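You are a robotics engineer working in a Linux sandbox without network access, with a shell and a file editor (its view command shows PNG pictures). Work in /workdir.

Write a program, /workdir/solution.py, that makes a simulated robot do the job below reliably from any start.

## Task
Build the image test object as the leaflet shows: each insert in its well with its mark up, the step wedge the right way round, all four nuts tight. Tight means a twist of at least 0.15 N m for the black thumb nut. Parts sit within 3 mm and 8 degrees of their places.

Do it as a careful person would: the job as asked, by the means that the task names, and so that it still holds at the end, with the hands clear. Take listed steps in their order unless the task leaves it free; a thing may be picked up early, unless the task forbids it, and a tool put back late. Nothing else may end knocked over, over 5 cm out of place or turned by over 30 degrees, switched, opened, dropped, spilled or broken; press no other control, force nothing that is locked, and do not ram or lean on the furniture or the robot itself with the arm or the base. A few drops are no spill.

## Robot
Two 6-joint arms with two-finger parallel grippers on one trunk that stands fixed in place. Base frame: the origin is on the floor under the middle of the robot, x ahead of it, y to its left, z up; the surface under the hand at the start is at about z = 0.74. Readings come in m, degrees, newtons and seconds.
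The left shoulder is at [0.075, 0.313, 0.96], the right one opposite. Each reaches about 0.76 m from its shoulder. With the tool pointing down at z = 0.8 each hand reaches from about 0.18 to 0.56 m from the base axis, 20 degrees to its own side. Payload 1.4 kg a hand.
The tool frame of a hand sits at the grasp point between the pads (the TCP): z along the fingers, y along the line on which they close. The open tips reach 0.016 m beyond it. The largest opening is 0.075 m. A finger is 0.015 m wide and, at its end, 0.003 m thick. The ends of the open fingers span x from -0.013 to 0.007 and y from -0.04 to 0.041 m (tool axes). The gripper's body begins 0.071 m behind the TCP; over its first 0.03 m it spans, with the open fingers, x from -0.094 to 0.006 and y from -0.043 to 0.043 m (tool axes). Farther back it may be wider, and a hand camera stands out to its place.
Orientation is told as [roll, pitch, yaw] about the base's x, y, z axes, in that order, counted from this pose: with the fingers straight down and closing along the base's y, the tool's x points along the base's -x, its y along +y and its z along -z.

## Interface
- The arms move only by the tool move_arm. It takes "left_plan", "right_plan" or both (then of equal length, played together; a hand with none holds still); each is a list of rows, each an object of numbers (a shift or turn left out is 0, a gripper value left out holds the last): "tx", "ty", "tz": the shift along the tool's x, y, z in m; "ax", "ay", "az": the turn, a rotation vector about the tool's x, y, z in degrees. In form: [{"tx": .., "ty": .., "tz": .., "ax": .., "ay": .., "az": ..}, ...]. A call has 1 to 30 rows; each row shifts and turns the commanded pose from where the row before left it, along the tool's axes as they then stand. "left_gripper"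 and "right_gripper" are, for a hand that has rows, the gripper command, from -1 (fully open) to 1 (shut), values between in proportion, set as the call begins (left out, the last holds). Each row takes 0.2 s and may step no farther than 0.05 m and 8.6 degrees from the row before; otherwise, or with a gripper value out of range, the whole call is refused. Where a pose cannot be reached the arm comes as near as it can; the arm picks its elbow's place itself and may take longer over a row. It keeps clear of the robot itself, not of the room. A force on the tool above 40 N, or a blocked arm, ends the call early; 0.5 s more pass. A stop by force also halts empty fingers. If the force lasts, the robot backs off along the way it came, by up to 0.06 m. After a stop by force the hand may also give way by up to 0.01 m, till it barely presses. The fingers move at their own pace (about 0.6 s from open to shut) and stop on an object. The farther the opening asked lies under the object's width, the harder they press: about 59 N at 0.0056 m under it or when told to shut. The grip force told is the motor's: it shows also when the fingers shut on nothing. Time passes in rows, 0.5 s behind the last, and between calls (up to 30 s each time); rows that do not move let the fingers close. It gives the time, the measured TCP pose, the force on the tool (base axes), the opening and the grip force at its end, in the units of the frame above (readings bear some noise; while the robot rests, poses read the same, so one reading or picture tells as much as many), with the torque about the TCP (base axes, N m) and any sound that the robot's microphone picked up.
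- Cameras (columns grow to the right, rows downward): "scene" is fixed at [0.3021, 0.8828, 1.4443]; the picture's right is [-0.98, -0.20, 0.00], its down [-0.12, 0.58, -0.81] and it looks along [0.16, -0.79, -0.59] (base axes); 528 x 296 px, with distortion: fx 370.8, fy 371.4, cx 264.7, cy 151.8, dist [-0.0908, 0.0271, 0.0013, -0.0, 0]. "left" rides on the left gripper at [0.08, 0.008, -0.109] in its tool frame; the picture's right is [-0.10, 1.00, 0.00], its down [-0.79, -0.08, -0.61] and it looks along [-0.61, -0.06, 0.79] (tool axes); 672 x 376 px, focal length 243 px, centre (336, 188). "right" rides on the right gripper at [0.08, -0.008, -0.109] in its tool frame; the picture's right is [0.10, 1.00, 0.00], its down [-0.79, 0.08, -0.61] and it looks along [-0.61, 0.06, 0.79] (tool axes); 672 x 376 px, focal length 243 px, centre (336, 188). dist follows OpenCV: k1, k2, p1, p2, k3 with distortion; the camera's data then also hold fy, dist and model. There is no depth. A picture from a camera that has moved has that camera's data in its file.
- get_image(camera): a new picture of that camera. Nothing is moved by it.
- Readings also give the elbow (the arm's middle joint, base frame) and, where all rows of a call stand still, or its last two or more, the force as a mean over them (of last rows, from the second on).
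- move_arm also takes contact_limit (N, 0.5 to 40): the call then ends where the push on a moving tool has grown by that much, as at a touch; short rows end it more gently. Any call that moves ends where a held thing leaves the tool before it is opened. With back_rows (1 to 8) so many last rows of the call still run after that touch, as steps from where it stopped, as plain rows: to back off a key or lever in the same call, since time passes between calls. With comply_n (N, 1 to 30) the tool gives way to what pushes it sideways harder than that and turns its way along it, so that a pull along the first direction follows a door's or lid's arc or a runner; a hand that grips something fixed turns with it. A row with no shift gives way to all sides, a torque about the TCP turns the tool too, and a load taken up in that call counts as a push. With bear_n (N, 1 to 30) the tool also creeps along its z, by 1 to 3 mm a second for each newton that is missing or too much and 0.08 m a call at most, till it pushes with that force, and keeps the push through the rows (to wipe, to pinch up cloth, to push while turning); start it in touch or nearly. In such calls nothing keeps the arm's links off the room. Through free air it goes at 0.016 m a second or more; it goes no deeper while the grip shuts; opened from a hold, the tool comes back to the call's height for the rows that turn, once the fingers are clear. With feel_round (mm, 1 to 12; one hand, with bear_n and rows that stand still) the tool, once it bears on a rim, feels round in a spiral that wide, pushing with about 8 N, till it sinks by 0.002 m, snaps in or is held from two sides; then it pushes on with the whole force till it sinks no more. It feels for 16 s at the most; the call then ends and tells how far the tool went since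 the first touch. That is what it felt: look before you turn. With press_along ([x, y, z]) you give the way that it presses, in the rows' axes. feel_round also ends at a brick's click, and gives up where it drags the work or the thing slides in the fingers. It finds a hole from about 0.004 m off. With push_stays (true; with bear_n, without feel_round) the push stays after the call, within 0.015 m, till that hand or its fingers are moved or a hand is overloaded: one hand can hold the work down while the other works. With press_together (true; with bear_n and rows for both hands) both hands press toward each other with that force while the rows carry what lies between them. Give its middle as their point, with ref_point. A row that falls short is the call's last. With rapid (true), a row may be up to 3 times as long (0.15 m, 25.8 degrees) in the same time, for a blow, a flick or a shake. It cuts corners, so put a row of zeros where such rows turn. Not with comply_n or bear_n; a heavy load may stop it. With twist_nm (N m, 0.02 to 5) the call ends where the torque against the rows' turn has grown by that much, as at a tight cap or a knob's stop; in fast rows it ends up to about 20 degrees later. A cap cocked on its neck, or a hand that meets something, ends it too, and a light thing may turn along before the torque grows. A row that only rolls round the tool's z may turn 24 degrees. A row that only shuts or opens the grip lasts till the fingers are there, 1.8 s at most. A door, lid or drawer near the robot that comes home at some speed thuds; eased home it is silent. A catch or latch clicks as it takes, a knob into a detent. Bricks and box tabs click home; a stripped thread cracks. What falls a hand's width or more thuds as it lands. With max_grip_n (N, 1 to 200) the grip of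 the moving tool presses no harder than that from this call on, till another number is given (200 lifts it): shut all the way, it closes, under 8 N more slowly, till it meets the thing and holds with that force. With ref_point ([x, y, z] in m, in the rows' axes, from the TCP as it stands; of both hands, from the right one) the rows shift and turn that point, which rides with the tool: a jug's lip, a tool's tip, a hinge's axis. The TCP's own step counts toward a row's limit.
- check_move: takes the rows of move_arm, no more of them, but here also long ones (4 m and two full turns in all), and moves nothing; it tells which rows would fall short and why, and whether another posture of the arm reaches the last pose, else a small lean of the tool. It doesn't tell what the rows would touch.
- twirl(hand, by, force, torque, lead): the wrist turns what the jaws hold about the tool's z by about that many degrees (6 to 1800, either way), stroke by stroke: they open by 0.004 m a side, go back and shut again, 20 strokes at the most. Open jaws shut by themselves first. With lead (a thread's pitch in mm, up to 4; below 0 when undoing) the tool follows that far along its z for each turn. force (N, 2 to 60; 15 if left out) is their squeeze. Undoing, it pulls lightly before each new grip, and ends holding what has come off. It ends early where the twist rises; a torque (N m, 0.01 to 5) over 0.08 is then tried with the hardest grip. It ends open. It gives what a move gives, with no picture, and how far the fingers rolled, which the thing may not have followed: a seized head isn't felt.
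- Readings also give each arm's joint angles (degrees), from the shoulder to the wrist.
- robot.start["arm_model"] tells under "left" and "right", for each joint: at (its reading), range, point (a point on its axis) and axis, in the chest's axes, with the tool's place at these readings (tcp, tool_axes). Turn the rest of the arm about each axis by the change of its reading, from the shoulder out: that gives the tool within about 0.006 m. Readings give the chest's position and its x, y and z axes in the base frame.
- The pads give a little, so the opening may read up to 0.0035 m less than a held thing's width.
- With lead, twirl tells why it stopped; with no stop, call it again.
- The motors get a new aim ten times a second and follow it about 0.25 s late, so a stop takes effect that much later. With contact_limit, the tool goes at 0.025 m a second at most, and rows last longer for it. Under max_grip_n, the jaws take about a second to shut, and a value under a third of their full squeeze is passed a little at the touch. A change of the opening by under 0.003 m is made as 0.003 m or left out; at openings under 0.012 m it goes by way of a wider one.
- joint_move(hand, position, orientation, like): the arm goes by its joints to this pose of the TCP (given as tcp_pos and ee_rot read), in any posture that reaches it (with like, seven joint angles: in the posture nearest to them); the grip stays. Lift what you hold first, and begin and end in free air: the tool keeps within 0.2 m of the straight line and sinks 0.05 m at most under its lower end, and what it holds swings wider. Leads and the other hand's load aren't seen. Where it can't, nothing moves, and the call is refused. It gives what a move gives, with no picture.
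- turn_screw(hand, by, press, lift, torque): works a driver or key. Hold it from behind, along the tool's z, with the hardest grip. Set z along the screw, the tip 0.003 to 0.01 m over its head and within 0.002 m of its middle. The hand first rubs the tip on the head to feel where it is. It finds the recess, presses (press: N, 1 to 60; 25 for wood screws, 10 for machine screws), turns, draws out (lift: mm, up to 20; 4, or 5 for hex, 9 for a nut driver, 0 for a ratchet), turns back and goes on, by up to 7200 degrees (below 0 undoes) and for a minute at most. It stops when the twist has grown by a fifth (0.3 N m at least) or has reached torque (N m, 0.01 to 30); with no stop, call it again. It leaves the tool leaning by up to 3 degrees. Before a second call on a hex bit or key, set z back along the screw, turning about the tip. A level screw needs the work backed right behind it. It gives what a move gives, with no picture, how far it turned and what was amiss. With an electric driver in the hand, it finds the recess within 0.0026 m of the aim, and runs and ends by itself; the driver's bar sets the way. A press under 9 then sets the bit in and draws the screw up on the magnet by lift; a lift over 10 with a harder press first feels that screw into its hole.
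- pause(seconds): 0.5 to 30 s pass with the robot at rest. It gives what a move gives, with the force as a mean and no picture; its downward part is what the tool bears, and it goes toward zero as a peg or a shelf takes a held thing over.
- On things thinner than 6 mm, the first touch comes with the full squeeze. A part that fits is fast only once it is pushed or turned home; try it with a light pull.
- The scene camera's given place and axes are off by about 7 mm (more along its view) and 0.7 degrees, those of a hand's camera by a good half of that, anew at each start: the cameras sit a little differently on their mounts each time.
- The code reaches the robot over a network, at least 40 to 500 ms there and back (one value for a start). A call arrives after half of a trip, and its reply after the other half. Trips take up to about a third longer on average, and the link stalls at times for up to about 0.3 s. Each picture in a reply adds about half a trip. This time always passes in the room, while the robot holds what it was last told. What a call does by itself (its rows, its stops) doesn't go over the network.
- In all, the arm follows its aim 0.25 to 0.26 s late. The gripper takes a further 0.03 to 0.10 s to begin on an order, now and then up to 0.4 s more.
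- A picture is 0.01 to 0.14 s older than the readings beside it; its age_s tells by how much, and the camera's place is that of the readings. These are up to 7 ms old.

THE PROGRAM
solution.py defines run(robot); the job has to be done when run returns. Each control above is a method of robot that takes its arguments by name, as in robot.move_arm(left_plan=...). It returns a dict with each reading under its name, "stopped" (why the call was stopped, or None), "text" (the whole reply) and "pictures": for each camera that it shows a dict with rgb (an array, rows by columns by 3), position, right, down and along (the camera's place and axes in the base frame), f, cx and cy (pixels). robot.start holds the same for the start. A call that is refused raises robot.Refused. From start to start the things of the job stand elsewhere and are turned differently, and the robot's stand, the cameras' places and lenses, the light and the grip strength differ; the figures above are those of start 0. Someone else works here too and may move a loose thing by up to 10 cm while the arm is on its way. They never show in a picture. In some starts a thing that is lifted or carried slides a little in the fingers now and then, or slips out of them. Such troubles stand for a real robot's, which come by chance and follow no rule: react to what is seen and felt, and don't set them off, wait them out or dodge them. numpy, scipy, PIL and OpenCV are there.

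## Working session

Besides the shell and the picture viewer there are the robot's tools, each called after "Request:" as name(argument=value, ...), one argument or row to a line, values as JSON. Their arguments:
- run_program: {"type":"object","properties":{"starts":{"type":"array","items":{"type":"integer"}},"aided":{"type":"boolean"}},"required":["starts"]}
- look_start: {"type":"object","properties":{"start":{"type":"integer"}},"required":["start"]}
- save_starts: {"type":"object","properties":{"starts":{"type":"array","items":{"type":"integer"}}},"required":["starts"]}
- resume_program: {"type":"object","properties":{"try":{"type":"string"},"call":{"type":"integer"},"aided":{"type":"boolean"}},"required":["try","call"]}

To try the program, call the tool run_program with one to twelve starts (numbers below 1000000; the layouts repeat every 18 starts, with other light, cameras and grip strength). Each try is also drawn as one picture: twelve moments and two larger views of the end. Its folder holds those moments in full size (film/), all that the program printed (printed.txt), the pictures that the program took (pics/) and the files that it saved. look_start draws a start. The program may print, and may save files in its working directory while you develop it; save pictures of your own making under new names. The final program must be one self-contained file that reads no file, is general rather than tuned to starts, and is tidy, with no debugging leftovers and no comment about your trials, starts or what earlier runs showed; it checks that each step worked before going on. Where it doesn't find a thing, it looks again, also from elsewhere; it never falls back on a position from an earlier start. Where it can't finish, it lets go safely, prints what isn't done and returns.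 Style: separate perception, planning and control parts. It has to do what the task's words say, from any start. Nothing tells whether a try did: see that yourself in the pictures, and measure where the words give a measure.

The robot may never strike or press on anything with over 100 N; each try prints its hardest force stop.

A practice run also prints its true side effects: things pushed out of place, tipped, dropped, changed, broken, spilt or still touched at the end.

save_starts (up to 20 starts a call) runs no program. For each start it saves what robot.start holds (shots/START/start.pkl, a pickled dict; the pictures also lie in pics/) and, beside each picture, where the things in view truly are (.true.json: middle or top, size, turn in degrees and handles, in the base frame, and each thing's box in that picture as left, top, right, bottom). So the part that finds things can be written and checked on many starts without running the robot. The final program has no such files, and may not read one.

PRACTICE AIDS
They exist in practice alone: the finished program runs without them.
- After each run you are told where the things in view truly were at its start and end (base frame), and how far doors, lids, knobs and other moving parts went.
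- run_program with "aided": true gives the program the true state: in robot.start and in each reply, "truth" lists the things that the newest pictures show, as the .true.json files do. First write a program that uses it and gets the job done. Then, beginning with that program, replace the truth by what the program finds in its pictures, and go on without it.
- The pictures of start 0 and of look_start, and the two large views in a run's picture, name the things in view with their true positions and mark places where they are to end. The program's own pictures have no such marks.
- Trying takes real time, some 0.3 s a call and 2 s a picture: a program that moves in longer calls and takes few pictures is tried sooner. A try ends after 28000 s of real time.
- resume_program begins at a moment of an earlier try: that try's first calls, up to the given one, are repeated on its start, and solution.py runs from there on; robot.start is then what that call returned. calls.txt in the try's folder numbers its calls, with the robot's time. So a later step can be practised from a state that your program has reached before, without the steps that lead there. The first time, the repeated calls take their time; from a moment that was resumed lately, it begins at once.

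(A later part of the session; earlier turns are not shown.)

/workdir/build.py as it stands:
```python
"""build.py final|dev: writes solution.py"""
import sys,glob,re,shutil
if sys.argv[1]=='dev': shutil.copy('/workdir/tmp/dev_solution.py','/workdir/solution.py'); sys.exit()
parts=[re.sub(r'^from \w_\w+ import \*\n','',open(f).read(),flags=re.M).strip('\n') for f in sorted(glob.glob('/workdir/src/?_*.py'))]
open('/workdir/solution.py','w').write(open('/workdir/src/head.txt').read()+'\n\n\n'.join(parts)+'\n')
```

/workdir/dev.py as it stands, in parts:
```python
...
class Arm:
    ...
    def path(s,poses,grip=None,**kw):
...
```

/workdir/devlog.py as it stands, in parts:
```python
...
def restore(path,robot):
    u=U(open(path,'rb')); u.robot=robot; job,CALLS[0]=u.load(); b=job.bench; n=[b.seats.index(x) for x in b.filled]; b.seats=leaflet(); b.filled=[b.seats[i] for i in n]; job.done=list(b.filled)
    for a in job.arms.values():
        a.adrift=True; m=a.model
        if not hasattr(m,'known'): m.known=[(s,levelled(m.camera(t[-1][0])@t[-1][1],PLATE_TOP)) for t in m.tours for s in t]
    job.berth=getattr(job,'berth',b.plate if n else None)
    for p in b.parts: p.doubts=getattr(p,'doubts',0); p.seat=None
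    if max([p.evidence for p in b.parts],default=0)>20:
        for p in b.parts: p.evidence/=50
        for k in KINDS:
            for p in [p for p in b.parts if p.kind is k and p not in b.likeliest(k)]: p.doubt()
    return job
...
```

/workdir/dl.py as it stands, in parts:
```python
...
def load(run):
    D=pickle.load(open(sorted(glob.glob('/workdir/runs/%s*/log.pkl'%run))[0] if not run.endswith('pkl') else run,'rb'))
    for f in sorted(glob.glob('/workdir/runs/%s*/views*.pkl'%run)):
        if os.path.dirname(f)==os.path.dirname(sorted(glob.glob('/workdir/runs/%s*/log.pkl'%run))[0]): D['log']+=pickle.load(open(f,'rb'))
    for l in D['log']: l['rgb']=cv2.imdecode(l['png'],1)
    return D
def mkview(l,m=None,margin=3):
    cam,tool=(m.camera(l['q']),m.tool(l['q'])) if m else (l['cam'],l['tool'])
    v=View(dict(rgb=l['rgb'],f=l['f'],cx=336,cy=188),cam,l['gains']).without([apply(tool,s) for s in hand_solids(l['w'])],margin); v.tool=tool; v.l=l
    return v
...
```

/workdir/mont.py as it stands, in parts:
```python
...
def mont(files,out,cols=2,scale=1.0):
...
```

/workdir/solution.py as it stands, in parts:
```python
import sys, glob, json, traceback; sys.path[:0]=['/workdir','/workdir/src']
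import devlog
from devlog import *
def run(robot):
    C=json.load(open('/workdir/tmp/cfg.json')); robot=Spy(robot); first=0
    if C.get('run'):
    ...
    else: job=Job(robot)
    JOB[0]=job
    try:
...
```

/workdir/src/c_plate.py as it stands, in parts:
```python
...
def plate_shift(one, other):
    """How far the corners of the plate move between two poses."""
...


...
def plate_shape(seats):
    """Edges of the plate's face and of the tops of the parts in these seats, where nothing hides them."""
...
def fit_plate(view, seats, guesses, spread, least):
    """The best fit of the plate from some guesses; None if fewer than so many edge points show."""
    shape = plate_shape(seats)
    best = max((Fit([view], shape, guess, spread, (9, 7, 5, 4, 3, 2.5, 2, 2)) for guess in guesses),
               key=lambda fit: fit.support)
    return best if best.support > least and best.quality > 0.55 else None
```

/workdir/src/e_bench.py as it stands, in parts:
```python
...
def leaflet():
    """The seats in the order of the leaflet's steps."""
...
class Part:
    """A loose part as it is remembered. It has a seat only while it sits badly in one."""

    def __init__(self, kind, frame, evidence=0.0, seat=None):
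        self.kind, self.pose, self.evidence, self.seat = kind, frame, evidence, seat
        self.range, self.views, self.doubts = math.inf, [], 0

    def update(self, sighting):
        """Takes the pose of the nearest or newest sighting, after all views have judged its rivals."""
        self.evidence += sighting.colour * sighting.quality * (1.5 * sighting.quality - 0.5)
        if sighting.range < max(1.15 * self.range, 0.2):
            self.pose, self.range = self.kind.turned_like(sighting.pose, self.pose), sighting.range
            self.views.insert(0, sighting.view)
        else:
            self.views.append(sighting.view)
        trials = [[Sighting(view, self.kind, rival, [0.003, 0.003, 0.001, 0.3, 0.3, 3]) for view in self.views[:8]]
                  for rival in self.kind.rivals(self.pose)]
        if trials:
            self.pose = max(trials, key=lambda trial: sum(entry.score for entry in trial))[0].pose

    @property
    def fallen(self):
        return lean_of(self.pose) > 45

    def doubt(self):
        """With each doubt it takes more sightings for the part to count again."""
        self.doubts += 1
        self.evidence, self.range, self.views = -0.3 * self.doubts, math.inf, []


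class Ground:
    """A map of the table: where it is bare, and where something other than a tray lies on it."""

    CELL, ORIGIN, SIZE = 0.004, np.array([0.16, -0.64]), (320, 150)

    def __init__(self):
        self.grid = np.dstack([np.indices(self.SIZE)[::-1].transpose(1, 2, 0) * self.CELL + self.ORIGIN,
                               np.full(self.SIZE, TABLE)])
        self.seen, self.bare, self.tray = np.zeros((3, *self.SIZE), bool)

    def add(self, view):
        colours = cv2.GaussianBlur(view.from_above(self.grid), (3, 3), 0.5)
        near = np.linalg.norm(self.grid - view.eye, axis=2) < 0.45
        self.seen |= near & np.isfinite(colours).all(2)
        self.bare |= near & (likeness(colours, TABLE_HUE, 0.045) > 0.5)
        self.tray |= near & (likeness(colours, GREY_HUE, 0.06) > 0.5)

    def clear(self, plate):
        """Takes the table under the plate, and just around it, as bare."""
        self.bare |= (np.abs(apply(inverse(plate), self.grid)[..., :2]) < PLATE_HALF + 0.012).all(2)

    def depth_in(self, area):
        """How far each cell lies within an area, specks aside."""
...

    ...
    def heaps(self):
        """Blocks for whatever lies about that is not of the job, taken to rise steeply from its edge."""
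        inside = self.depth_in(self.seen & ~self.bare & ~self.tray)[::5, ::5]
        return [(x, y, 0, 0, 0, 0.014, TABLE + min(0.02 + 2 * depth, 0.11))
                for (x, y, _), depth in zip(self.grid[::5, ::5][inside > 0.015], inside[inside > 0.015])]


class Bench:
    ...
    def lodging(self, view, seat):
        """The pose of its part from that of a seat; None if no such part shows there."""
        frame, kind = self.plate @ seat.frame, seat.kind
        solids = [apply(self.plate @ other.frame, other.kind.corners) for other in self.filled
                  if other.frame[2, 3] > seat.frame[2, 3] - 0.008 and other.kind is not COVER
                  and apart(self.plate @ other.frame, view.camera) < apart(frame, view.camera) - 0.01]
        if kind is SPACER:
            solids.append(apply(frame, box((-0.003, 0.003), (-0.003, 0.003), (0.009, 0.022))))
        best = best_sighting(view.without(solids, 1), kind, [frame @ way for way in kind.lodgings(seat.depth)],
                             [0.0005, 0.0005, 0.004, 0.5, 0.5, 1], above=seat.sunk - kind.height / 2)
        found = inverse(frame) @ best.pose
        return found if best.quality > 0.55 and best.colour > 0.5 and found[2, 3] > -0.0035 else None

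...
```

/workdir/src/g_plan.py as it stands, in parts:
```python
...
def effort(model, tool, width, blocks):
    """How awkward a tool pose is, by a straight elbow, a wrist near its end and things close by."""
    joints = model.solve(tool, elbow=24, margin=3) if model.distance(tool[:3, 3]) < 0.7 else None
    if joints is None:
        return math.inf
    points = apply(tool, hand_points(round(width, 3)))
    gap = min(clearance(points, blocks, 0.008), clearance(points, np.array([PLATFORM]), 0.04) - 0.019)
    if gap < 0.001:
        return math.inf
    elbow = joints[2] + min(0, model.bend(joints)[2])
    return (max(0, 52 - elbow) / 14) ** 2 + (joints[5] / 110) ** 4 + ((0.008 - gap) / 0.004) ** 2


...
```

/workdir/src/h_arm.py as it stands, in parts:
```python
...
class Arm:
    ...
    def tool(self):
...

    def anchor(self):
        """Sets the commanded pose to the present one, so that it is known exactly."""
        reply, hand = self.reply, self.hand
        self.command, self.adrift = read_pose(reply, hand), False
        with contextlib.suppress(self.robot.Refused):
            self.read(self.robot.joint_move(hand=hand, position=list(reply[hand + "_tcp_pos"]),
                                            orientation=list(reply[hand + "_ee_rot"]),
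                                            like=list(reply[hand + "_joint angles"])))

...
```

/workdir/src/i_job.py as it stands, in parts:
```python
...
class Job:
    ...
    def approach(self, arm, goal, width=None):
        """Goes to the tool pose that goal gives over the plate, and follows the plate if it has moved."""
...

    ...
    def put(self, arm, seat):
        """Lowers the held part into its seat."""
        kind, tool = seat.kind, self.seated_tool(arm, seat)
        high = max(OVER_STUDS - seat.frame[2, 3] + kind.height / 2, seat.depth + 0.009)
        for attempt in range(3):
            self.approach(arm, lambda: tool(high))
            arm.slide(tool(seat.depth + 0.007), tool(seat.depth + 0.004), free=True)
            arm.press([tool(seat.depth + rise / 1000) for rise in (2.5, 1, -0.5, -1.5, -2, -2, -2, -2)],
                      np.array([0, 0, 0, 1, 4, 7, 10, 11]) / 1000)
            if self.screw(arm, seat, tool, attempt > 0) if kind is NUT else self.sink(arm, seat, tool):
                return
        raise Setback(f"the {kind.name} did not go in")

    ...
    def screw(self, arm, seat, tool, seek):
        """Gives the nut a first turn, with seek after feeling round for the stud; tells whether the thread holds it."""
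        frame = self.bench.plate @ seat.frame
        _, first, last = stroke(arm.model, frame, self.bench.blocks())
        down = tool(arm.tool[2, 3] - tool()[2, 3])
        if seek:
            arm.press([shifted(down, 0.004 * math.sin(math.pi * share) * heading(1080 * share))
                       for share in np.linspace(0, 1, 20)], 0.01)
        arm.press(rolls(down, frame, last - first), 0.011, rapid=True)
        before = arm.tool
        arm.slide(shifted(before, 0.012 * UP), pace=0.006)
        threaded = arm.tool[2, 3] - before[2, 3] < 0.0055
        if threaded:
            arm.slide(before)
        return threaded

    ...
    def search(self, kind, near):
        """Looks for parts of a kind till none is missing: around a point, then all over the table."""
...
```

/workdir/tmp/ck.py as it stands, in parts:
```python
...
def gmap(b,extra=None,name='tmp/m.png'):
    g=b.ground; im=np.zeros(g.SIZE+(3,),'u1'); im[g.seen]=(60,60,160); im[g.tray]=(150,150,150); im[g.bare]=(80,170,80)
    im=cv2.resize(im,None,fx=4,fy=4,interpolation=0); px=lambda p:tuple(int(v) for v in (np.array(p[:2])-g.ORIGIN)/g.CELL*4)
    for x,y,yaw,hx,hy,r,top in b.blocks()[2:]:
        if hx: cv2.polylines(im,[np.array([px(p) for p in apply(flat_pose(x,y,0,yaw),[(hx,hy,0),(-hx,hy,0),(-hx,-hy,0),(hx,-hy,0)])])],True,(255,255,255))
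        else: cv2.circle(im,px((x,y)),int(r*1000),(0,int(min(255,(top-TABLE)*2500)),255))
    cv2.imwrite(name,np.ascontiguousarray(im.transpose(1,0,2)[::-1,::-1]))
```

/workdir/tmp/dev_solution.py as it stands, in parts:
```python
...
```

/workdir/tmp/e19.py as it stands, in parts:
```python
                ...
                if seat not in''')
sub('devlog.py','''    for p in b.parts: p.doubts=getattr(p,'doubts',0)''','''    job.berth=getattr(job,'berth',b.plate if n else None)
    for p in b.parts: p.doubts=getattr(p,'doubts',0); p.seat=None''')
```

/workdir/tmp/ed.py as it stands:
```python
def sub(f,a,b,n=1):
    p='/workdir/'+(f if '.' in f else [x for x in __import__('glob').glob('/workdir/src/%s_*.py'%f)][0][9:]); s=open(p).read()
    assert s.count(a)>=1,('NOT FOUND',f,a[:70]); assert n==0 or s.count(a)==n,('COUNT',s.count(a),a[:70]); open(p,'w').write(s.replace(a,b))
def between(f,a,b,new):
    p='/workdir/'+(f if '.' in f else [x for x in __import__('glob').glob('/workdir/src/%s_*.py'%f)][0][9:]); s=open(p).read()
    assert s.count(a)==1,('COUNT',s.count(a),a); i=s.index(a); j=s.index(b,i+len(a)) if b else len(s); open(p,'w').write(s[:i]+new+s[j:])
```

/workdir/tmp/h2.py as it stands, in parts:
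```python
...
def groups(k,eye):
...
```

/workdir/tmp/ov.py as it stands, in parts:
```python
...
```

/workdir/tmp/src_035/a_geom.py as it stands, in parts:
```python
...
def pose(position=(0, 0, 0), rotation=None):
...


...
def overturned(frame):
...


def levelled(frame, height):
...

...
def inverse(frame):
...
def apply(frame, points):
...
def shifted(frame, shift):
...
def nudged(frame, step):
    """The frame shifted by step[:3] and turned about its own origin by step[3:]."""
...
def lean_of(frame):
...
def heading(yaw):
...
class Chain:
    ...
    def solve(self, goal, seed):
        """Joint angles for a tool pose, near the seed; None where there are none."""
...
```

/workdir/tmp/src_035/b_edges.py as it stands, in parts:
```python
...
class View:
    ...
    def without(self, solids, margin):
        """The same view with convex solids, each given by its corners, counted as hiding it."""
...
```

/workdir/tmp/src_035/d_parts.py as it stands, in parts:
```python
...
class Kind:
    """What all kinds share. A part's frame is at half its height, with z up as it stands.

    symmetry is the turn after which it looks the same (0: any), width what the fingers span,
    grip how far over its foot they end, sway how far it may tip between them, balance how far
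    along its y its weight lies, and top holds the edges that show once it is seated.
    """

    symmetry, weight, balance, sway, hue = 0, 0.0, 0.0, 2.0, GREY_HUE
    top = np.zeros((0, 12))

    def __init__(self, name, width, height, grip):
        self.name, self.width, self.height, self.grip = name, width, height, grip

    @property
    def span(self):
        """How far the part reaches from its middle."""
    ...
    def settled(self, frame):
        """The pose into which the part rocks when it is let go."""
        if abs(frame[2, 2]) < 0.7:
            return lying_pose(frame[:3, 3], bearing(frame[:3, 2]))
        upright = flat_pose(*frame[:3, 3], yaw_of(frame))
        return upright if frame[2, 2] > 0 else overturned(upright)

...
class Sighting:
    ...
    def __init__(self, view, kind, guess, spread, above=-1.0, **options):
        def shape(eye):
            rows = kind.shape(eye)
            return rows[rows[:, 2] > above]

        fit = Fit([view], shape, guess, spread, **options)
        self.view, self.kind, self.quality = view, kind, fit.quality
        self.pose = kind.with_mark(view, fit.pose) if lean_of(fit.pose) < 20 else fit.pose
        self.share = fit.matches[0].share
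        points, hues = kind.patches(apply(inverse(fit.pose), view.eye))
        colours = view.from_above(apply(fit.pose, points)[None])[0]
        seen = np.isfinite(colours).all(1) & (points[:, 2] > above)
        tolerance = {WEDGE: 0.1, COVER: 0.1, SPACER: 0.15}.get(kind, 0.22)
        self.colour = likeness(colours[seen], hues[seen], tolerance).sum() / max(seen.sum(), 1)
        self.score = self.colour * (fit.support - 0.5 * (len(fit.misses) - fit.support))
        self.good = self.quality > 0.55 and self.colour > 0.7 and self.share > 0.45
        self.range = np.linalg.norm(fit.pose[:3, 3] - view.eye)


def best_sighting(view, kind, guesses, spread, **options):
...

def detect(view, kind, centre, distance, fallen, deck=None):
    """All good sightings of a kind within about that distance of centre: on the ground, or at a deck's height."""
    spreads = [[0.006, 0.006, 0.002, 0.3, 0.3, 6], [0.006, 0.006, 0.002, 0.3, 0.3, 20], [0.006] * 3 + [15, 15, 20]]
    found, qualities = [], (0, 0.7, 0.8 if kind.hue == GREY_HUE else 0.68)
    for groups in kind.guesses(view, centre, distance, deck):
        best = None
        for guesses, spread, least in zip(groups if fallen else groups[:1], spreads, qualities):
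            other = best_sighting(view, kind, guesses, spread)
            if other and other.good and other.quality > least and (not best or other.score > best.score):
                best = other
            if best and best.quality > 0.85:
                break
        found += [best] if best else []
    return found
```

View /workdir/tmp/m.png

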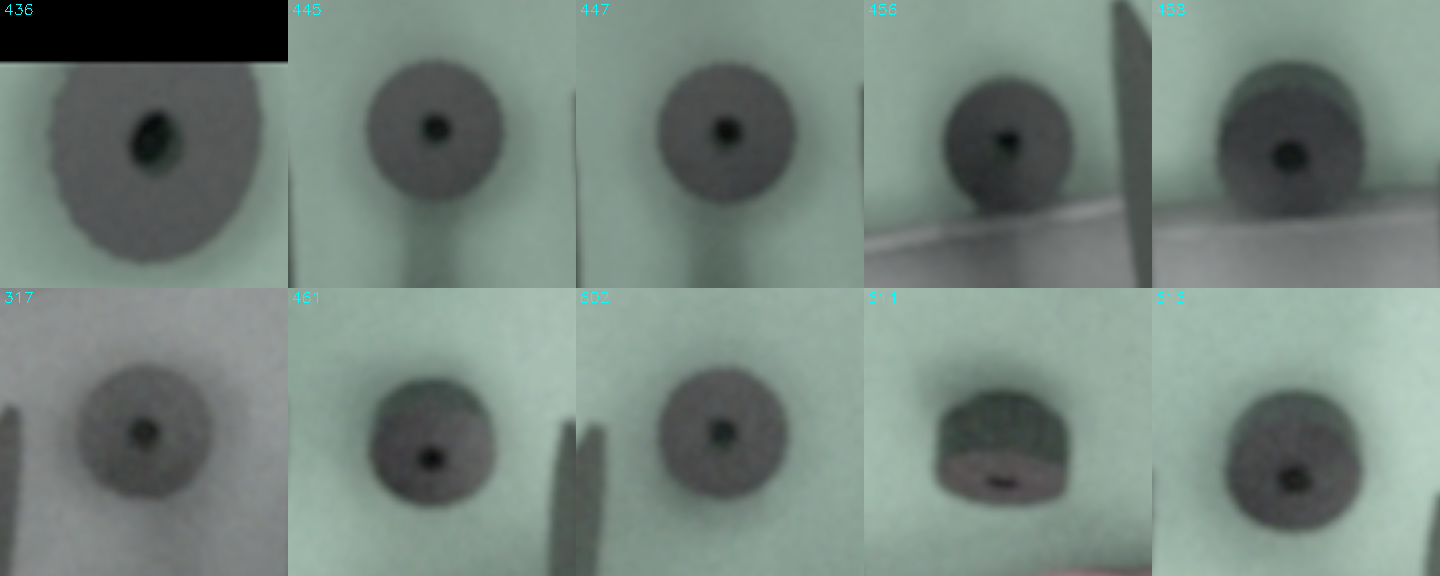

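```bash
cd /workdir && cp -r src tmp/src_037 && cat > tmp/g5.py <<'E'
from dl import *
import multiprocessing as mp, collections, b_edges
cv2.setNumThreads(1)
b_edges.FAINT=float(sys.argv[1])
def work(run):
    D=load(run); out=[]; rng=np.random.default_rng(0)
    for l in [l for l in D['log'] if l['call']>70 and 'fit' in l][::2]:
        v=mkview(l)
        if l['held'] and l['held']!='cover': k=next(k for k in KINDS if k.name==l['held']); v=v.without([apply(l['tool']@l.get('grip2',l['grip']),k.corners)],2)
        S=leaflet(); sh=plate_shape([S[i] for i in l['filled']]); p=levelled(l['plate'] if l['fit'] is None else l['fit'],PLATE_TOP)
        f=lambda g:Fit([v],sh,g,[0.006]*3+[1.0]*3,(9, 7, 5, 4, 3, 2.5, 2, 2))
        a=f(p); bs=[f(nudged(p,np.r_[rng.uniform(.02,.1)*heading(rng.uniform(0,360)),0,0,rng.uniform(-30,30)])) for _ in range(4)]
        out.append((run,14 in l['filled'] or l['held']=='cover',a.quality,a.support,max([b.quality for b in bs if b.support>50 and plate_shift(b.pose,a.pose)>.01],default=0)))
    return out
runs=[d.split('/')[3] for d in sorted(glob.glob('/workdir/runs/03[367]_*/log.pkl'))]
with mp.Pool(2) as p: R=p.map(work,runs,1)
for r in R:
    print(r[0][0][:3]+r[0][0][9:],*[(np.percentile([x[2] for x in r if x[1]==c],[0,10,50]),round(max(x[4] for x in r if x[1]==c),2)) for c in (0,1) if any(x[1]==c for x in r)])
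E
./r g5 0.04 | sed 's/array//g; s/np.float64//g'; echo;  ./r g5 0.025 | sed 's/array//g; s/np.float64//g'
```

```text
03323 (([0.59, 0.66, 0.78]), (0.25)) (([0.7 , 0.71, 0.78]), (0.24))
03324 (([0.69, 0.73, 0.79]), (0.25)) (([0.59, 0.71, 0.78]), (0.28))
03610 (([0.7 , 0.72, 0.78]), (0.27)) (([0.05, 0.11, 0.17]), (0.69))
03611 (([0.6 , 0.71, 0.83]), (0.24)) (([0.69, 0.7 , 0.74]), (0.21))
03612 (([0.64, 0.72, 0.85]), (0.18)) (([0.69, 0.71, 0.77]), (0.18))
0367 (([0.68, 0.7 , 0.8 ]), (0.27)) (([0.66, 0.72, 0.77]), (0.22))
0368 (([0.63, 0.69, 0.81]), (0.33)) (([0.59, 0.64, 0.8 ]), (0.2))
0369 (([0.68, 0.73, 0.81]), (0.27))
03713 (([0.  , 0.71, 0.8 ]), (0.22)) (([0.59, 0.67, 0.71]), (0.28))
03714 (([0.65, 0.74, 0.81]), (0.24)) (([0.  , 0.65, 0.75]), (0.38))
03715 (([0.6, 0.7, 0.8]), (0.28)) (([0.57, 0.58, 0.69]), (0.26))
03716 (([0.76, 0.77, 0.82]), 0)
03717 (([0.67, 0.72, 0.81]), (0.26)) (([0.63, 0.64, 0.75]), (0.16))
0379 (([0.61, 0.68, 0.78]), (0.28)) (([0.61, 0.62, 0.68]), (0.21))

03323 (([0.59, 0.66, 0.78]), (0.24)) (([0.68, 0.76, 0.77]), (0.25))
03324 (([0.69, 0.73, 0.79]), (0.26)) (([0.59, 0.68, 0.78]), (0.33))
03610 (([0.7 , 0.72, 0.78]), (0.29)) (([0.07, 0.13, 0.2 ]), (0.7))
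03611 (([0.6 , 0.71, 0.83]), (0.26)) (([0.69, 0.7 , 0.74]), (0.2))
03612 (([0.64, 0.72, 0.85]), (0.25)) (([0.69, 0.7 , 0.79]), (0.23))
0367 (([0.68, 0.7 , 0.82]), (0.3)) (([0.66, 0.75, 0.78]), (0.37))
0368 (([0.63, 0.69, 0.81]), (0.34)) (([0.6 , 0.68, 0.79]), (0.22))
0369 (([0.68, 0.73, 0.81]), (0.27))
03713 (([0.  , 0.71, 0.8 ]), (0.24)) (([0.58, 0.68, 0.72]), (0.27))
03714 (([0.65, 0.74, 0.81]), (0.26)) (([0.  , 0.64, 0.74]), (0.38))
03715 (([0.6, 0.7, 0.8]), (0.32)) (([0.53, 0.58, 0.7 ]), (0.28))
03716 (([0.76, 0.77, 0.82]), 0)
03717 (([0.67, 0.72, 0.81]), (0.24)) (([0.64, 0.67, 0.76]), (0.2))
0379 (([0.61, 0.68, 0.78]), (0.27)) (([0.63, 0.64, 0.69]), (0.21))
```

```bash
cd /workdir && cat > tmp/g6.py <<'E'
import re,glob
for f in sorted(glob.glob('/workdir/runs/%s*/dev.txt'%sys.argv[1])):
    out=[]; mv=[]
    for l in open(f):
        if 'move' in l and 'screw' in l: mv.append(re.search(r'miss \[(.*?)\].* z(\S+)',l).groups())
        m=re.search(r'CONTACT nut (\S+) off \[(.*?)\]',l)
        if m: c=float(m[1]); o=[float(x) for x in m[2].split()]; mv=[]
        if 'THREADED' in l: out.append('%s%.1f/%.0f'%('+' if 'True' in l else 'X',c,(o[0]**2+o[1]**2)**.5))
    print(f[14:17]+f[23:25],' '.join(out).replace('+-','+ -').replace('X-','X -').replace(' -','-'))
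E
./r g6 03[367]; ./sl 037_start15 325 372 150 | grep -v plate
```

```text
03323 +-1.5/3 +-2.3/2 +-3.5/2 X-0.9/1 X2.0/0 +0.8/1
03324 +-1.3/3 +-0.8/1 +-0.7/1 +-1.4/2
03610 +-2.0/2 +-0.8/1 X-1.4/1 +-0.7/1 +0.5/0
03611 X-0.9/0 +-3.3/1 +-1.8/1 X-0.9/2 +-1.1/1 +-1.1/2
03612 +0.4/1 X0.0/3 X2.2/1 X2.1/1 +-2.2/2 +-1.3/1 +-0.2/1
0367/ +-1.9/2 +-3.5/1 +-0.0/1 +-0.3/2
0368/ X-1.5/4 +-3.1/1 +-0.5/2 X-0.2/2 +-0.3/1 +-0.1/1
0369/ 
03713 +-0.8/1 +-1.6/1 +-0.8/0 +1.8/1
03714 +-2.1/1 +0.8/2 +-1.5/1 +-0.8/2
03715 +-1.2/1 +-3.0/1 X-1.3/1 X0.5/1 X2.0/2 X0.5/1 X-0.6/2 +-0.2/0 +-3.0/2
03716 
03717 +-2.1/2 +-1.0/3 +-2.6/1 +-1.5/1
0379/ +-1.1/2 X-0.5/1 +-1.2/1 X1.9/1 +-2.1/3 +-1.6/1
[326] grasp 0 nut [54.2 -39.5 75.3] ('R', 0, False)
[327] move travel<take 25 miss [1. 0.8 0.7 0.1 -0.3 0.2] w42.6 z788.7
[328] confirm nut True d [-1.5 -0.7 -1.1 0. 0. 0.] err None
[329] move slide<take 6 miss [-0.7 -0.3 0.5 -0. 0.2 -0.1] w42.6 z765.9
[330] close w22.0 31.1
[331] move travel<approach<put 27 miss [-1.1 1.5 -2.6 0.1 0.4 0.2] w22.0 z817.3
[332] held q0.67 c0.97 s0.53 d [0.3 -0.1 -1.7 -0. -1.2 0.]
[333] move slide<put 4 miss [-0.9 -0.9 -0.9 -0.2 0.1 -0.1] w22.0 z813.1
[334] move trace<press<put 8 miss [1. -0.7 0.8 -0.1 0.2 -0.1] w22.0 z808.8
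[334] CONTACT nut -1.2 off [1. -0.7]
[335] move trace<press<screw 9 miss [-1.1 2.3 -0.2 0. -0.2 0.9] w21.7 z808.6
[336] move slide<screw<put 4 miss [-1. -0.1 -10.4 -0.1 0.3 0.] w21.5 z810.2
[337] move slide<screw<put 2 miss [-0.3 -0.2 0.5 0. 0.2 0.2] w21.5 z809.1
[337] THREADED True
[341] move travel<approach<at_nut 26 miss [2. -0.1 -1.2 -0.1 -0.1 -0.1] w40.6 z831.8
[343] move slide<at_nut<run_down 6 miss [1.8 -1.7 1.9 0. -0.2 -0.1] w40.6 z806.7
[344] close w22.6 25.8
[345] move trace<press<twist 9 miss [-1.7 2.6 1.6 0.3 -0.3 0.5] w22.6 z806.4
[346] move trace<run_down<tighten 10 miss [-1.7 2. -0.9 0. 0.1 -0.] w40.6 z803.9
[347] close w22.3 25.7
[348] move trace<press<twist 9 miss [-0.6 0.7 -0.6 -0.3 -0.3 0.4] w22.0 z804.2
[349] move trace<run_down<tighten 10 miss [-1.7 2. -1. -0.1 0.1 0.3] w40.0 z803.8
[350] close w22.9 25.2
[351] move trace<press<twist 9 miss [-0.9 0.7 -1.7 -0.5 -0.5 0.2] w22.9 z803.1
[352] move trace<run_down<tighten 10 miss [-1.1 2.8 -0.6 0.1 0.1 0.3] w40.0 z804.2
[353] close w21.5 26.2
[354] move trace<press<twist 9 miss [-0.4 0.4 -1.1 -0.6 -0.6 0.5] w21.5 z803.7
[355] move trace<run_down<tighten 10 miss [-0.9 3. -0.4 0.1 -0.1 -0.] w40.6 z804.4
[356] close w22.9 26.3
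[357] move trace<press<twist 9 miss [-0.9 1.1 -1. -0.2 -0.2 0.5] w22.9 z803.8
[358] move trace<run_down<tighten 10 miss [-1.8 2.2 0.4 0.2 0. 0.3] w40.0 z805.2
[359] close w21.5 25.4
[360] move trace<press<twist 9 miss [-1. 0.8 -0.3 -0.3 -0.5 0.6] w21.5 z804.5
[361] move trace<run_down<tighten 10 miss [-1.4 1.7 -0.2 0.3 -0. 0.1] w40.3 z804.6
[362] close w22.9 25.2
[363] move trace<press<twist 9 miss [-2.1 1.4 -1. -0.4 -0.1 0.4] w22.9 z803.8
[364] move trace<run_down<tighten 10 miss [-0.7 2.1 -0.6 0.3 -0. 0.1] w40.0 z804.2
[365] close w22.0 20.7
[366] move trace<press<twist 9 miss [-2.2 1.5 -1.5 -0.1 0.2 0.6] w21.7 z803.3
[367] move trace<run_down<tighten 10 miss [-2.3 2. 0. 0.2 -0.1 -0.2] w40.6 z804.8
[368] close w22.9 21.1
[369] move trace<press<twist 9 miss [-1.8 1.5 -0.9 -0.2 -0.2 0.7] w22.9 z803.9
[370] move trace<run_down<tighten 10 miss [-1.8 2.2 -1. 0. 0.1 -0.] w40.9 z803.8
[371] close w22.3 21.2
[372] move trace<press<twist 9 miss [-0.7 1.8 -0.7 -0.2 -0.2 0.8] w22.0 z804.1
```

```bash
cd /workdir && grep -n "THREADED" runs/037_start15/dev.txt | tr '\n' ' '; ./sl 037_start15 480 535 150 | grep -v "travel\|slide<put\|press<put" | sed 's/find_plate<approach//' | head -50
```

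```text
391:[337 671s] THREADED True 465:[409 820s] THREADED True 545:[487 1000s] THREADED False 558:[497 1026s] THREADED False 571:[507 1051s] THREADED False 591:[522 1084s] THREADED False 601:[530 1107s] THREADED False 612:[539 1132s] THREADED True 696:[626 1319s] THREADED True [480] move slide<take 7 miss [-0.6 -0.5 0.8 0. 0. -0.1] w42.0 z761.1
[481] close w22.9 31.8
[483] held q0.73 c0.99 s0.53 d [0.5 0.1 -0.6 -0. -0.8 0.]
[483] plate  n101 q0.75 d[-0.7 1.1 -0.9 0.2 0.1 0.1] err[0. -3.3 -0.5 0.3 0.4 0.1]
[485] CONTACT nut -1.3 off [0.5 0.4]
[486] move trace<press<screw 12 miss [0.3 -0.4 0.4 -0.4 -0.3 0.4] w22.3 z810.1
[487] move slide<screw<put 4 miss [-6.1 2.6 -6.3 0.1 1.2 -0.1] w22.3 z815.8
[487] THREADED False
[490] held q0.78 c0.99 s0.57 d [0.4 0.1 1.1 0. -0.1 0.]
[490] plate  n116 q0.71 d[-3.1 13. 0. -0.2 -0.2 4.2] err[-0. -3.2 -0.5 0.1 0.2 0.2]
[492] held q0.83 c0.98 s0.57 d [0.1 -0. -0.1 0. -0.1 0.]
[492] plate  n99 q0.73 d[1.2 1.3 0.2 -0. -0.2 0.] err[1.1 -2. -0.3 0. -0. 0.2]
[494] CONTACT nut 0.5 off [-1.1 -0.7]
[495] move trace<press<screw 20 miss [-1.1 0.5 1.3 -0.1 -0.1 -0.3] w21.5 z814.0
[496] move trace<press<screw 12 miss [-0.2 0.2 -0.1 -0.3 -0. 0.1] w21.5 z812.7
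[497] move slide<screw<put 4 miss [-5.4 2.7 -6.2 0.2 1.1 0.1] w21.5 z818.5
[497] THREADED False
[500] held q0.79 c0.98 s0.57 d [-0.3 0.1 1.2 -0.1 0. -0.]
[500] plate  n129 q0.71 d[-13.5 18.8 -0.3 -0.4 0.5 9.5] err[0.6 -2.2 -0.7 -0.4 0.5 -0.3]
[502] held q0.73 c0.99 s0.57 d [-0.2 -0. 0.4 -0.1 -0.5 -0.]
[502] plate  n103 q0.76 d[0.7 0.3 0.1 0.2 -0.2 0.1] err[1.3 -1.8 -0.6 -0.2 0.3 -0.1]
[504] CONTACT nut 2.0 off [2.3 0.1]
[505] move trace<press<screw 20 miss [-2. 2.7 0.4 0.5 0.1 -0.2] w21.5 z815.4
[506] move trace<press<screw 12 miss [2.1 -3.9 0.6 -1.3 -0.8 -0.6] w21.5 z815.5
[507] move slide<screw<put 4 miss [0.1 0.9 4. -0.3 -0.5 0.1] w21.5 z831.6
[507] THREADED False
[507] PRINT Trying again: the nut did not go in.
[509] move slide<set_down<free_hand 5 miss [-0.8 0.6 5. 0. -0. 0.2] w21.5 z765.0
[512] searched nut [(array([38.6, -52.1, 75.7]), 169, np.float64(3.8)), (array([36.7, 17.7, 74.9]), 0, np.float64(2.7))]
[512] grasp 0 nut [36.7 17.7 74.9] ('L', 0, False)
[514] confirm nut True d [0.9 2.6 -2. -0. -0. -0.] err None
[515] move slide<take 7 miss [-0.8 0.3 -0.6 0.2 -0.1 -0.1] w42.3 z760.0
[516] close w22.9 25.4
[518] held q0.72 c0.99 s0.53 d [0.5 0.2 -0.2 0.1 -0.2 -0.]
[518] plate  n103 q0.79 d[-0.9 1. 0.5 -0.4 -0.4 -1.6] err[-0.5 -1.9 -0.1 -0.7 -0.1 -0.7]
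[520] CONTACT nut 0.5 off [0.4 -1.4]
[521] move trace<press<screw 12 miss [-2.9 4. 0.6 0.3 0.9 0.4] w22.0 z810.4
[522] move slide<screw<put 4 miss [1. -0.7 5. -0.4 -0.8 -0.1] w22.0 z827.4
[522] THREADED False
[525] held q0.43 c0.99 s0.60 d [0. 0. 0. 0. 0. 0.]
[525] plate  n96 q0.74 d[0.9 0.7 0.1 0.4 0.2 0.4] err[0.3 -2.2 -0. -0.3 0.1 -0.3]
[527] CONTACT nut -0.6 off [1.6 -0.5]
[528] move trace<press<screw 20 miss [-1. 1.6 1.2 0.2 -0.1 0.1] w22.0 z810.6
[529] move trace<press<screw 12 miss [-1.4 1.1 0.9 -0.4 0.4 0.5] w22.0 z810.3
[530] move slide<screw<put 4 miss [-0. 0.5 4.9 -0.6 -0.8 0.1] w21.7 z827.2
[530] THREADED False
[533] held q0.44 c0.99 s0.60 d [0. 0. 0. 0. 0. 0.]
[533] plate  n83 q0.65 d[0.8 0.8 -0.3 0.2 -0.1 0.1] err[1.1 -1.4 -0.4 -0.1 0.1 -0.2]
[535] CONTACT nut -0.2 off [0.2 0.3]
```

```bash
cd /workdir && cat > tmp/g7.py <<'E'
import re,glob
out=[]
for f in sorted(glob.glob('/workdir/runs/%s*/dev.txt'%sys.argv[1])):
    z=None
    for l in open(f):
        if 'trace<press<screw' in l: z=float(l.split(' z')[-1])
        elif 'slide<screw' in l and z: out.append(round(float(l.split(' z')[-1])-z,1)); z=None
print(sorted(out))
E
./r g7 03
```

```text
[0.3, 0.4, 0.6, 0.7, 0.7, 0.8, 0.8, 0.8, 0.9, 0.9, 0.9, 1.0, 1.1, 1.1, 1.1, 1.1, 1.1, 1.2, 1.2, 1.2, 1.2, 1.2, 1.2, 1.3, 1.3, 1.3, 1.4, 1.4, 1.4, 1.4, 1.5, 1.5, 1.6, 1.6, 1.7, 1.8, 1.9, 1.9, 2.0, 2.1, 2.4, 2.5, 2.6, 2.7, 2.7, 2.7, 2.8, 2.8, 2.9, 3.5, 3.6, 3.6, 3.8, 3.9, 3.9, 4.6, 4.8, 5.0, 5.1, 5.4, 5.7, 5.8, 5.8, 6.9, 7.3, 9.4, 9.7, 10.1, 10.9, 11.2, 11.3, 11.4, 11.6, 12.3, 12.7, 16.1, 16.9, 17.0]
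```

```bash
cd /workdir && cat > tmp/g7.py <<'E'
import re,glob,pickle,os,numpy as np
np.set_printoptions(precision=1,suppress=True)
for f in sorted(glob.glob('/workdir/runs/%s*/dev.txt'%sys.argv[1])):
    z=None; L=open(f).readlines(); p=f.replace('dev.txt','log.pkl'); M={m['call']:m for m in pickle.load(open(p,'rb'))['moves']} if os.path.exists(p) else {}
    for i,l in enumerate(L):
        if 'trace<press<screw' in l: z=float(l.split(' z')[-1])
        elif 'slide<screw' in l and z:
            r=round(float(l.split(' z')[-1])-z,1); z=None; c=int(l[1:].split()[0])
            if r>4.5:
                nxt=next(x for x in L[i:] if ' plate ' in x); h='left' if 'left_plan' in M[c]['k'] else 'right'
                print(f[14:17]+f[23:25],c,r,'miss',re.search(r'miss \[(.*?)\]',l)[1].split()[:2],'plate',(re.search(r'd\[(.*?)\]',nxt) or [0,''])[1].split()[:2],np.array(M[c]['d'][h+'_contact_force']),np.array(M[c-1]['d'][h+'_contact_force']))
E
./r g7 03 | tr -d "',"
```

```text
Traceback (most recent call last):
  File "<string>", line 1, in <module>
    import sys; sys.path[:0]=['/workdir','/workdir/src']; sys.argv=sys.argv[1:]; exec(open('tmp/'+sys.argv[0]+'.py').read())
                                                                                 ~~~~^^^^^^^^^^^^^^^^^^^^^^^^^^^^^^^^^^^^^^^
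  File "<string>", line 10, in <module>
KeyError: 434
```

```bash
cd /workdir && sed -i "s/if r>4.5:/if r>4.5 and c in M:/" tmp/g7.py; ./r g7 03 | tr -d "',"
```

```text
03610 425 5.8 miss [0.7 -0.3] plate [] [ 0.1  1.4 -5.9] [2.1 1.4 5.7]
03611 301 12.3 miss [1.3 0.3] plate [-0.7 1.1] [ 0.7  0.9 -0.4] [3.2 4.7 1.6]
03611 451 7.3 miss [-0.8 1.7] plate [4.2 3.2] [-0.1  0.7 -0.4] [ 1.6 -1.4  4.2]
03612 357 10.1 miss [-1. -0.3] plate [-0.8 3.5] [ 0.9  1.3 -0.4] [0.3 2.  5. ]
03612 365 9.4 miss [-1.8 -1.4] plate [-0.4 -0.] [ 0.5  0.5 -1.3] [-2.5 -2.7  4.8]
03612 373 9.7 miss [-1. -0.6] plate [0.6 -0.2] [ 1.5  0.6 -0.1] [2.9 3.3 5.4]
03612 484 4.6 miss [-1.2 -2.4] plate [-2.5 -2.3] [-0.4  0.1 -5. ] [0.4 2.  4.3]
0368/ 302 11.2 miss [-0.4 1.6] plate [-1.2 1.5] [0.2 0.6 0.1] [1.9 3.1 4.9]
0368/ 448 6.9 miss [-1.8 0.7] plate [-2.3 0.4] [ 0.7 -0.4 -0.8] [-1.5 -0.1  7.1]
03713 550 5.4 miss [-0.1 -0.7] plate [-1. -2.4] [ 0.6 -0.3 -5.5] [2.2 1.3 5.4]
03715 487 5.7 miss [-6.1 2.6] plate [-3.1 13.] [-1.   1.6 -3.3] [ 3.5 -1.7  0.5]
03715 497 5.8 miss [-5.4 2.7] plate [-13.5 18.8] [ 1.4 -1.  -4.5] [ 3.5 -2.3  1.3]
03715 507 16.1 miss [0.1 0.9] plate [-0.9 1.] [-0.1  0.2  0.4] [ 4.3 -3.2 -0.2]
03715 522 17.0 miss [1. -0.7] plate [0.9 0.7] [-1.1  0.7  1.2] [ 0.7 -1.7  2.5]
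03715 530 16.9 miss [-0. 0.5] plate [0.8 0.8] [ 0.1 -0.3  0.4] [ 1.7 -1.3  2.6]
03715 538 5.1 miss [-7. 0.9] plate [-5.4 0.6] [ 1.9 -1.1 -6.3] [ 0.8 -2.8  1.2]
0379/ 364 12.7 miss [0.3 -0.8] plate [-0.4 -0.1] [-0.2  0.3  1.2] [4.  1.5 3.3]
0379/ 466 10.9 miss [0.4 -0.3] plate [0.4 -0.4] [ 1.2 -1.1  0.1] [-1.2 -0.9  4.9]
```

```bash
cd /workdir && cat > tmp/g8.py <<'E'
from dl import *
import devlog
ims=[]
for run in sys.argv[1:]:
    D=load(run); job=devlog.restore(glob.glob('runs/%s*/ck01.pkl'%run)[0],None); ms={a.hand:m for m,a in job.arms.items()}
    g=Ground(); b=np.zeros(g.SIZE); t=b.copy()
    for l in D['log']:
        if l['call']>52 or not l['tag'].startswith('look_at'): continue
        h=Ground(); h.add(mkview(l,ms[l['h']])); b+=h.bare; t+=h.tray
    im=np.zeros(g.SIZE+(3,),'u1'); im[t>0]=(160,160,160); im[b>0]=(0,0,255); im[b>0.5*t]=(0,200,255); im[b>t]=(0,140,0)
    ims.append(cv2.resize(np.ascontiguousarray(im.transpose(1,0,2)[::-1,::-1]),None,fx=2,fy=2,interpolation=0))
mont(ims,'tmp/m.png',2,1)
E
./r g8 037_start16 037_start15 037_start9 037_start13; rm -f dev.txt
```

```text
(no output)
```

View /workdir/tmp/m.png

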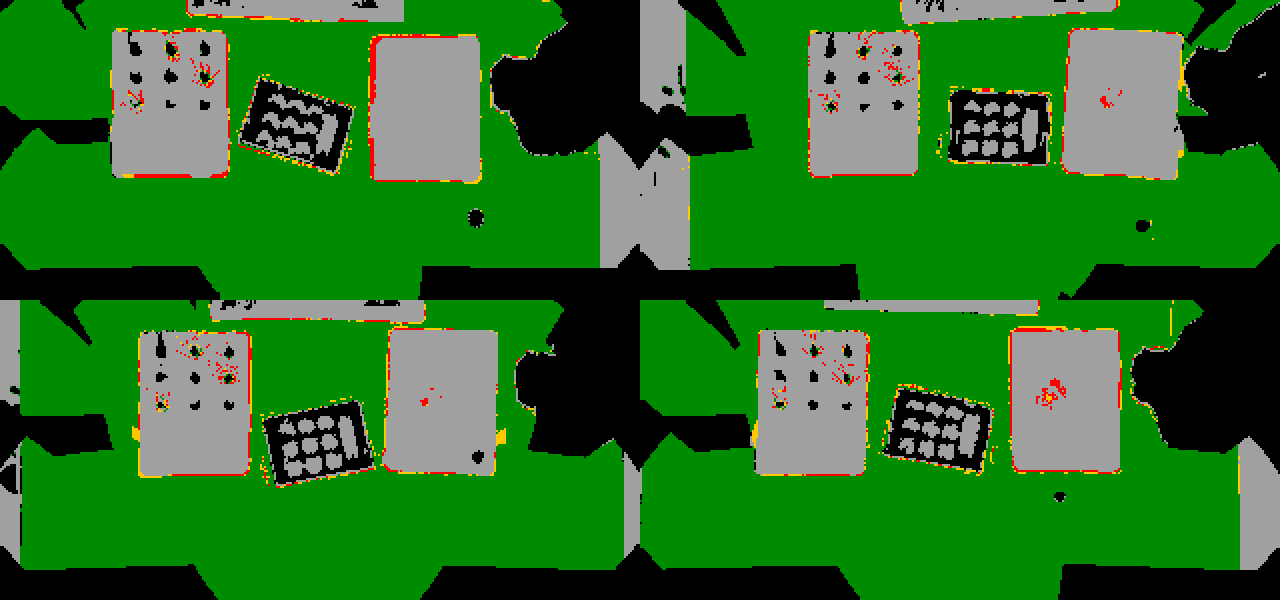

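```bash
cd /workdir/tmp && cat > e21.py <<'E'
from ed import *
# postures
between('d','def detect(view',None,'''def detect(view, kind, centre, distance, fallen, deck=None):
    """All good sightings of a kind within about that distance of centre: on the ground, or at a deck's height.

    A part counts as standing unless it fits much better as fallen, and as leaning only if neither fits well.
    """
    postures = [([0.006, 0.006, 0.002, 0.3, 0.3, 6], 0, 1, 0.85), ([0.006, 0.006, 0.002, 0.3, 0.3, 20], 0.68, 1, 0.65),
                ([0.006] * 3 + [15, 15, 20], 0.8 if kind.hue == GREY_HUE else 0.68, 0.87, 0)]
    found = []
    for groups in kind.guesses(view, centre, distance, deck):
        best = None
        for guesses, (spread, least, steepest, enough) in zip(groups if fallen else groups[:1], postures):
            other = best_sighting(view, kind, guesses, spread)
            if other and other.good and other.quality > least and abs(other.pose[2, 2]) <= steepest + 1e-6:
                best = other if not best or other.score > 1.25 * best.score else best
            if best and best.quality > enough:
                break
        found += [best] if best else []
    return found
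''')
sub('d','symmetry, weight, balance, sway, hue = 0, 0.0, 0.0, 2.0, GREY_HUE','symmetry, weight, balance, sway, hue, reversible = 0, 0.0, 0.0, 2.0, GREY_HUE, False')
sub('d','return upright if frame[2, 2] > 0 else overturned(upright)','return upright if frame[2, 2] > 0 or self.reversible else overturned(upright)')
sub('d','''        self.share = fit.matches[0].share
''','''        if kind.reversible and lean_of(fit.pose) > 110:
            self.pose = overturned(fit.pose)
        self.share = fit.matches[0].share
''')
sub('c','best.quality > 0.55 else None','best.quality > 0.47 else None')
sub('e','if best.quality > 0.55 and best.colour > 0.5 and','if best.quality > 0.45 and best.colour > 0.5 and')
# ground votes
sub('e','''        self.seen, self.bare, self.tray = np.zeros((3, *self.SIZE), bool)
''','''        self.seen, self.green, self.grey = np.zeros((3, *self.SIZE), int)

    @property
    def bare(self):
        return 2 * self.green > self.grey
''')
sub('e','"""A map of the table: where it is bare, and where something other than a tray lies on it."""','"""A map of the table that counts the views which show each cell, as green table, and as grey tray."""')
sub('e','self.seen |= near','self.seen += near'); sub('e','self.bare |= near','self.green += near'); sub('e','self.tray |= near','self.grey += near')
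sub('e','''        self.bare |= (np.abs(apply(inverse(plate), self.grid)[..., :2]) < PLATE_HALF + 0.012).all(2)''','''        under = (np.abs(apply(inverse(plate), self.grid)[..., :2]) < PLATE_HALF + 0.012).all(2)
        self.green[under], self.grey[under] = 1, 0''')
sub('e','self.depth_in(self.seen & ~self.bare & ~self.tray)','self.depth_in((self.seen > 0) & (self.green + self.grey == 0))')
# effort: the way down must be within reach too
sub('g','''    if joints is None:
        return math.inf
    points = apply(tool, hand''','''    if joints is None or model.solve(shifted(tool, 0.04 * UP), joints, elbow=19, margin=2.5) is None:
        return math.inf
    points = apply(tool, hand''')
# thread test
sub('i','''        threaded = arm.tool[2, 3] - before[2, 3] < 0.0055
''','''        threaded = arm.tool[2, 3] - before[2, 3] < 0.0043 + 0.001 * arm.load
''')
sub('h','''    def anchor(self):''','''    @property
    def load(self):
        """The force that pulls the tool down."""
        return -self.reply[self.hand + "_contact_force"][2]

    def anchor(self):''')
sub('i','        for attempt in range(3):\n            self.approach(arm, lambda: tool(high))','        for attempt in range(4 if kind is NUT else 3):\n            self.approach(arm, lambda: tool(high))')
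sub('devlog.py','''    job.berth=getattr''','''    g=b.ground
    if not hasattr(g,'green'): d=g.__dict__; g.green,g.grey,g.seen=d.pop('bare')*1,d.pop('tray')*1,g.seen*1
    job.berth=getattr''')
E
python3 e21.py; cd ..; cat > tmp/g7.py <<'E'
import re,glob,pickle,os,numpy as np
o=[]
for f in sorted(glob.glob('/workdir/runs/%s*/dev.txt'%sys.argv[1])):
    z=None; L=open(f).readlines(); p=f.replace('dev.txt','log.pkl'); M={m['call']:m for m in pickle.load(open(p,'rb'))['moves']} if os.path.exists(p) else {}
    for i,l in enumerate(L):
        if 'trace<press<screw' in l: z=float(l.split(' z')[-1])
        elif 'slide<screw' in l and z:
            r=round(float(l.split(' z')[-1])-z,1); z=None; c=int(l[1:].split()[0])
            if c in M:
                h='left' if 'left_plan' in M[c]['k'] else 'right'; o.append(round(r+M[c]['d'][h+'_contact_force'][2],1))
print(sorted(o))
E
./r g7 03[367]; grep -n "\.bare\|\.tray" src/*.py
```

```text
[-5.8, -5.0, -4.7, -4.7, -4.2, -4.0, -3.9, -3.9, -3.9, -3.8, -3.7, -3.7, -3.6, -3.6, -3.6, -3.5, -3.4, -3.4, -3.0, -2.9, -2.9, -2.8, -2.7, -2.7, -2.6, -2.4, -2.4, -2.4, -2.3, -2.2, -2.2, -2.1, -2.1, -2.0, -1.8, -1.5, -1.2, -0.7, -0.4, -0.1, -0.1, 1.3, 2.4, 6.1, 6.9, 8.1, 9.6, 9.7, 11.0, 11.3, 11.9, 13.9, 16.5, 17.3, 18.2]
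src/e_bench.py:98:        free = self.bare > taken
```

```bash
cd /workdir && grep -h -B1 "has left the fingers\|leaves the tool\|SOUND" runs/03[0367]*/dev.txt | grep -v "^--" | sed 's/  */ /g' | cut -c1-170 | head -30; grep -l "has left the fingers\|leaves the tool\|SOUND" runs/03[0367]*/dev.txt; grep -h "PRINT" runs/03[367]*/dev.txt | sed 's/.*again: //; s/[0-9.]//g' | sort | uniq -c | sort -rn | cut -c1-120
```

```text
     29 the left arm does not reach there
      4 the pink plate was lost from sight
      3 the right arm could not be calibrated
      2 the yellow insert is not where it was
      2 the right arm does not reach there
      2 the nut is not tight yet
      2 the nut did not go in
      2 the blue insert is not where it was
      1 the step wedge is not where it was
      1 the spacer is not where it was
      1 the nut is not where it was
      1 the green insert is not where it was
      1 the fingers missed the nut
      1 the cover is not where it was
      1 the cover is not home in its seat
      1 the blue insert is not home in its seat
```

```bash
cd /workdir && cat tmp/cfg.json && python3 build.py dev
```

```text
{"drops":[[1,2,3,4,5,6,7,8,9],[11,12,13,14],[16,17],[18,19],[20]],"moves":[3,6,9,11,13,15,16,18]}
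```

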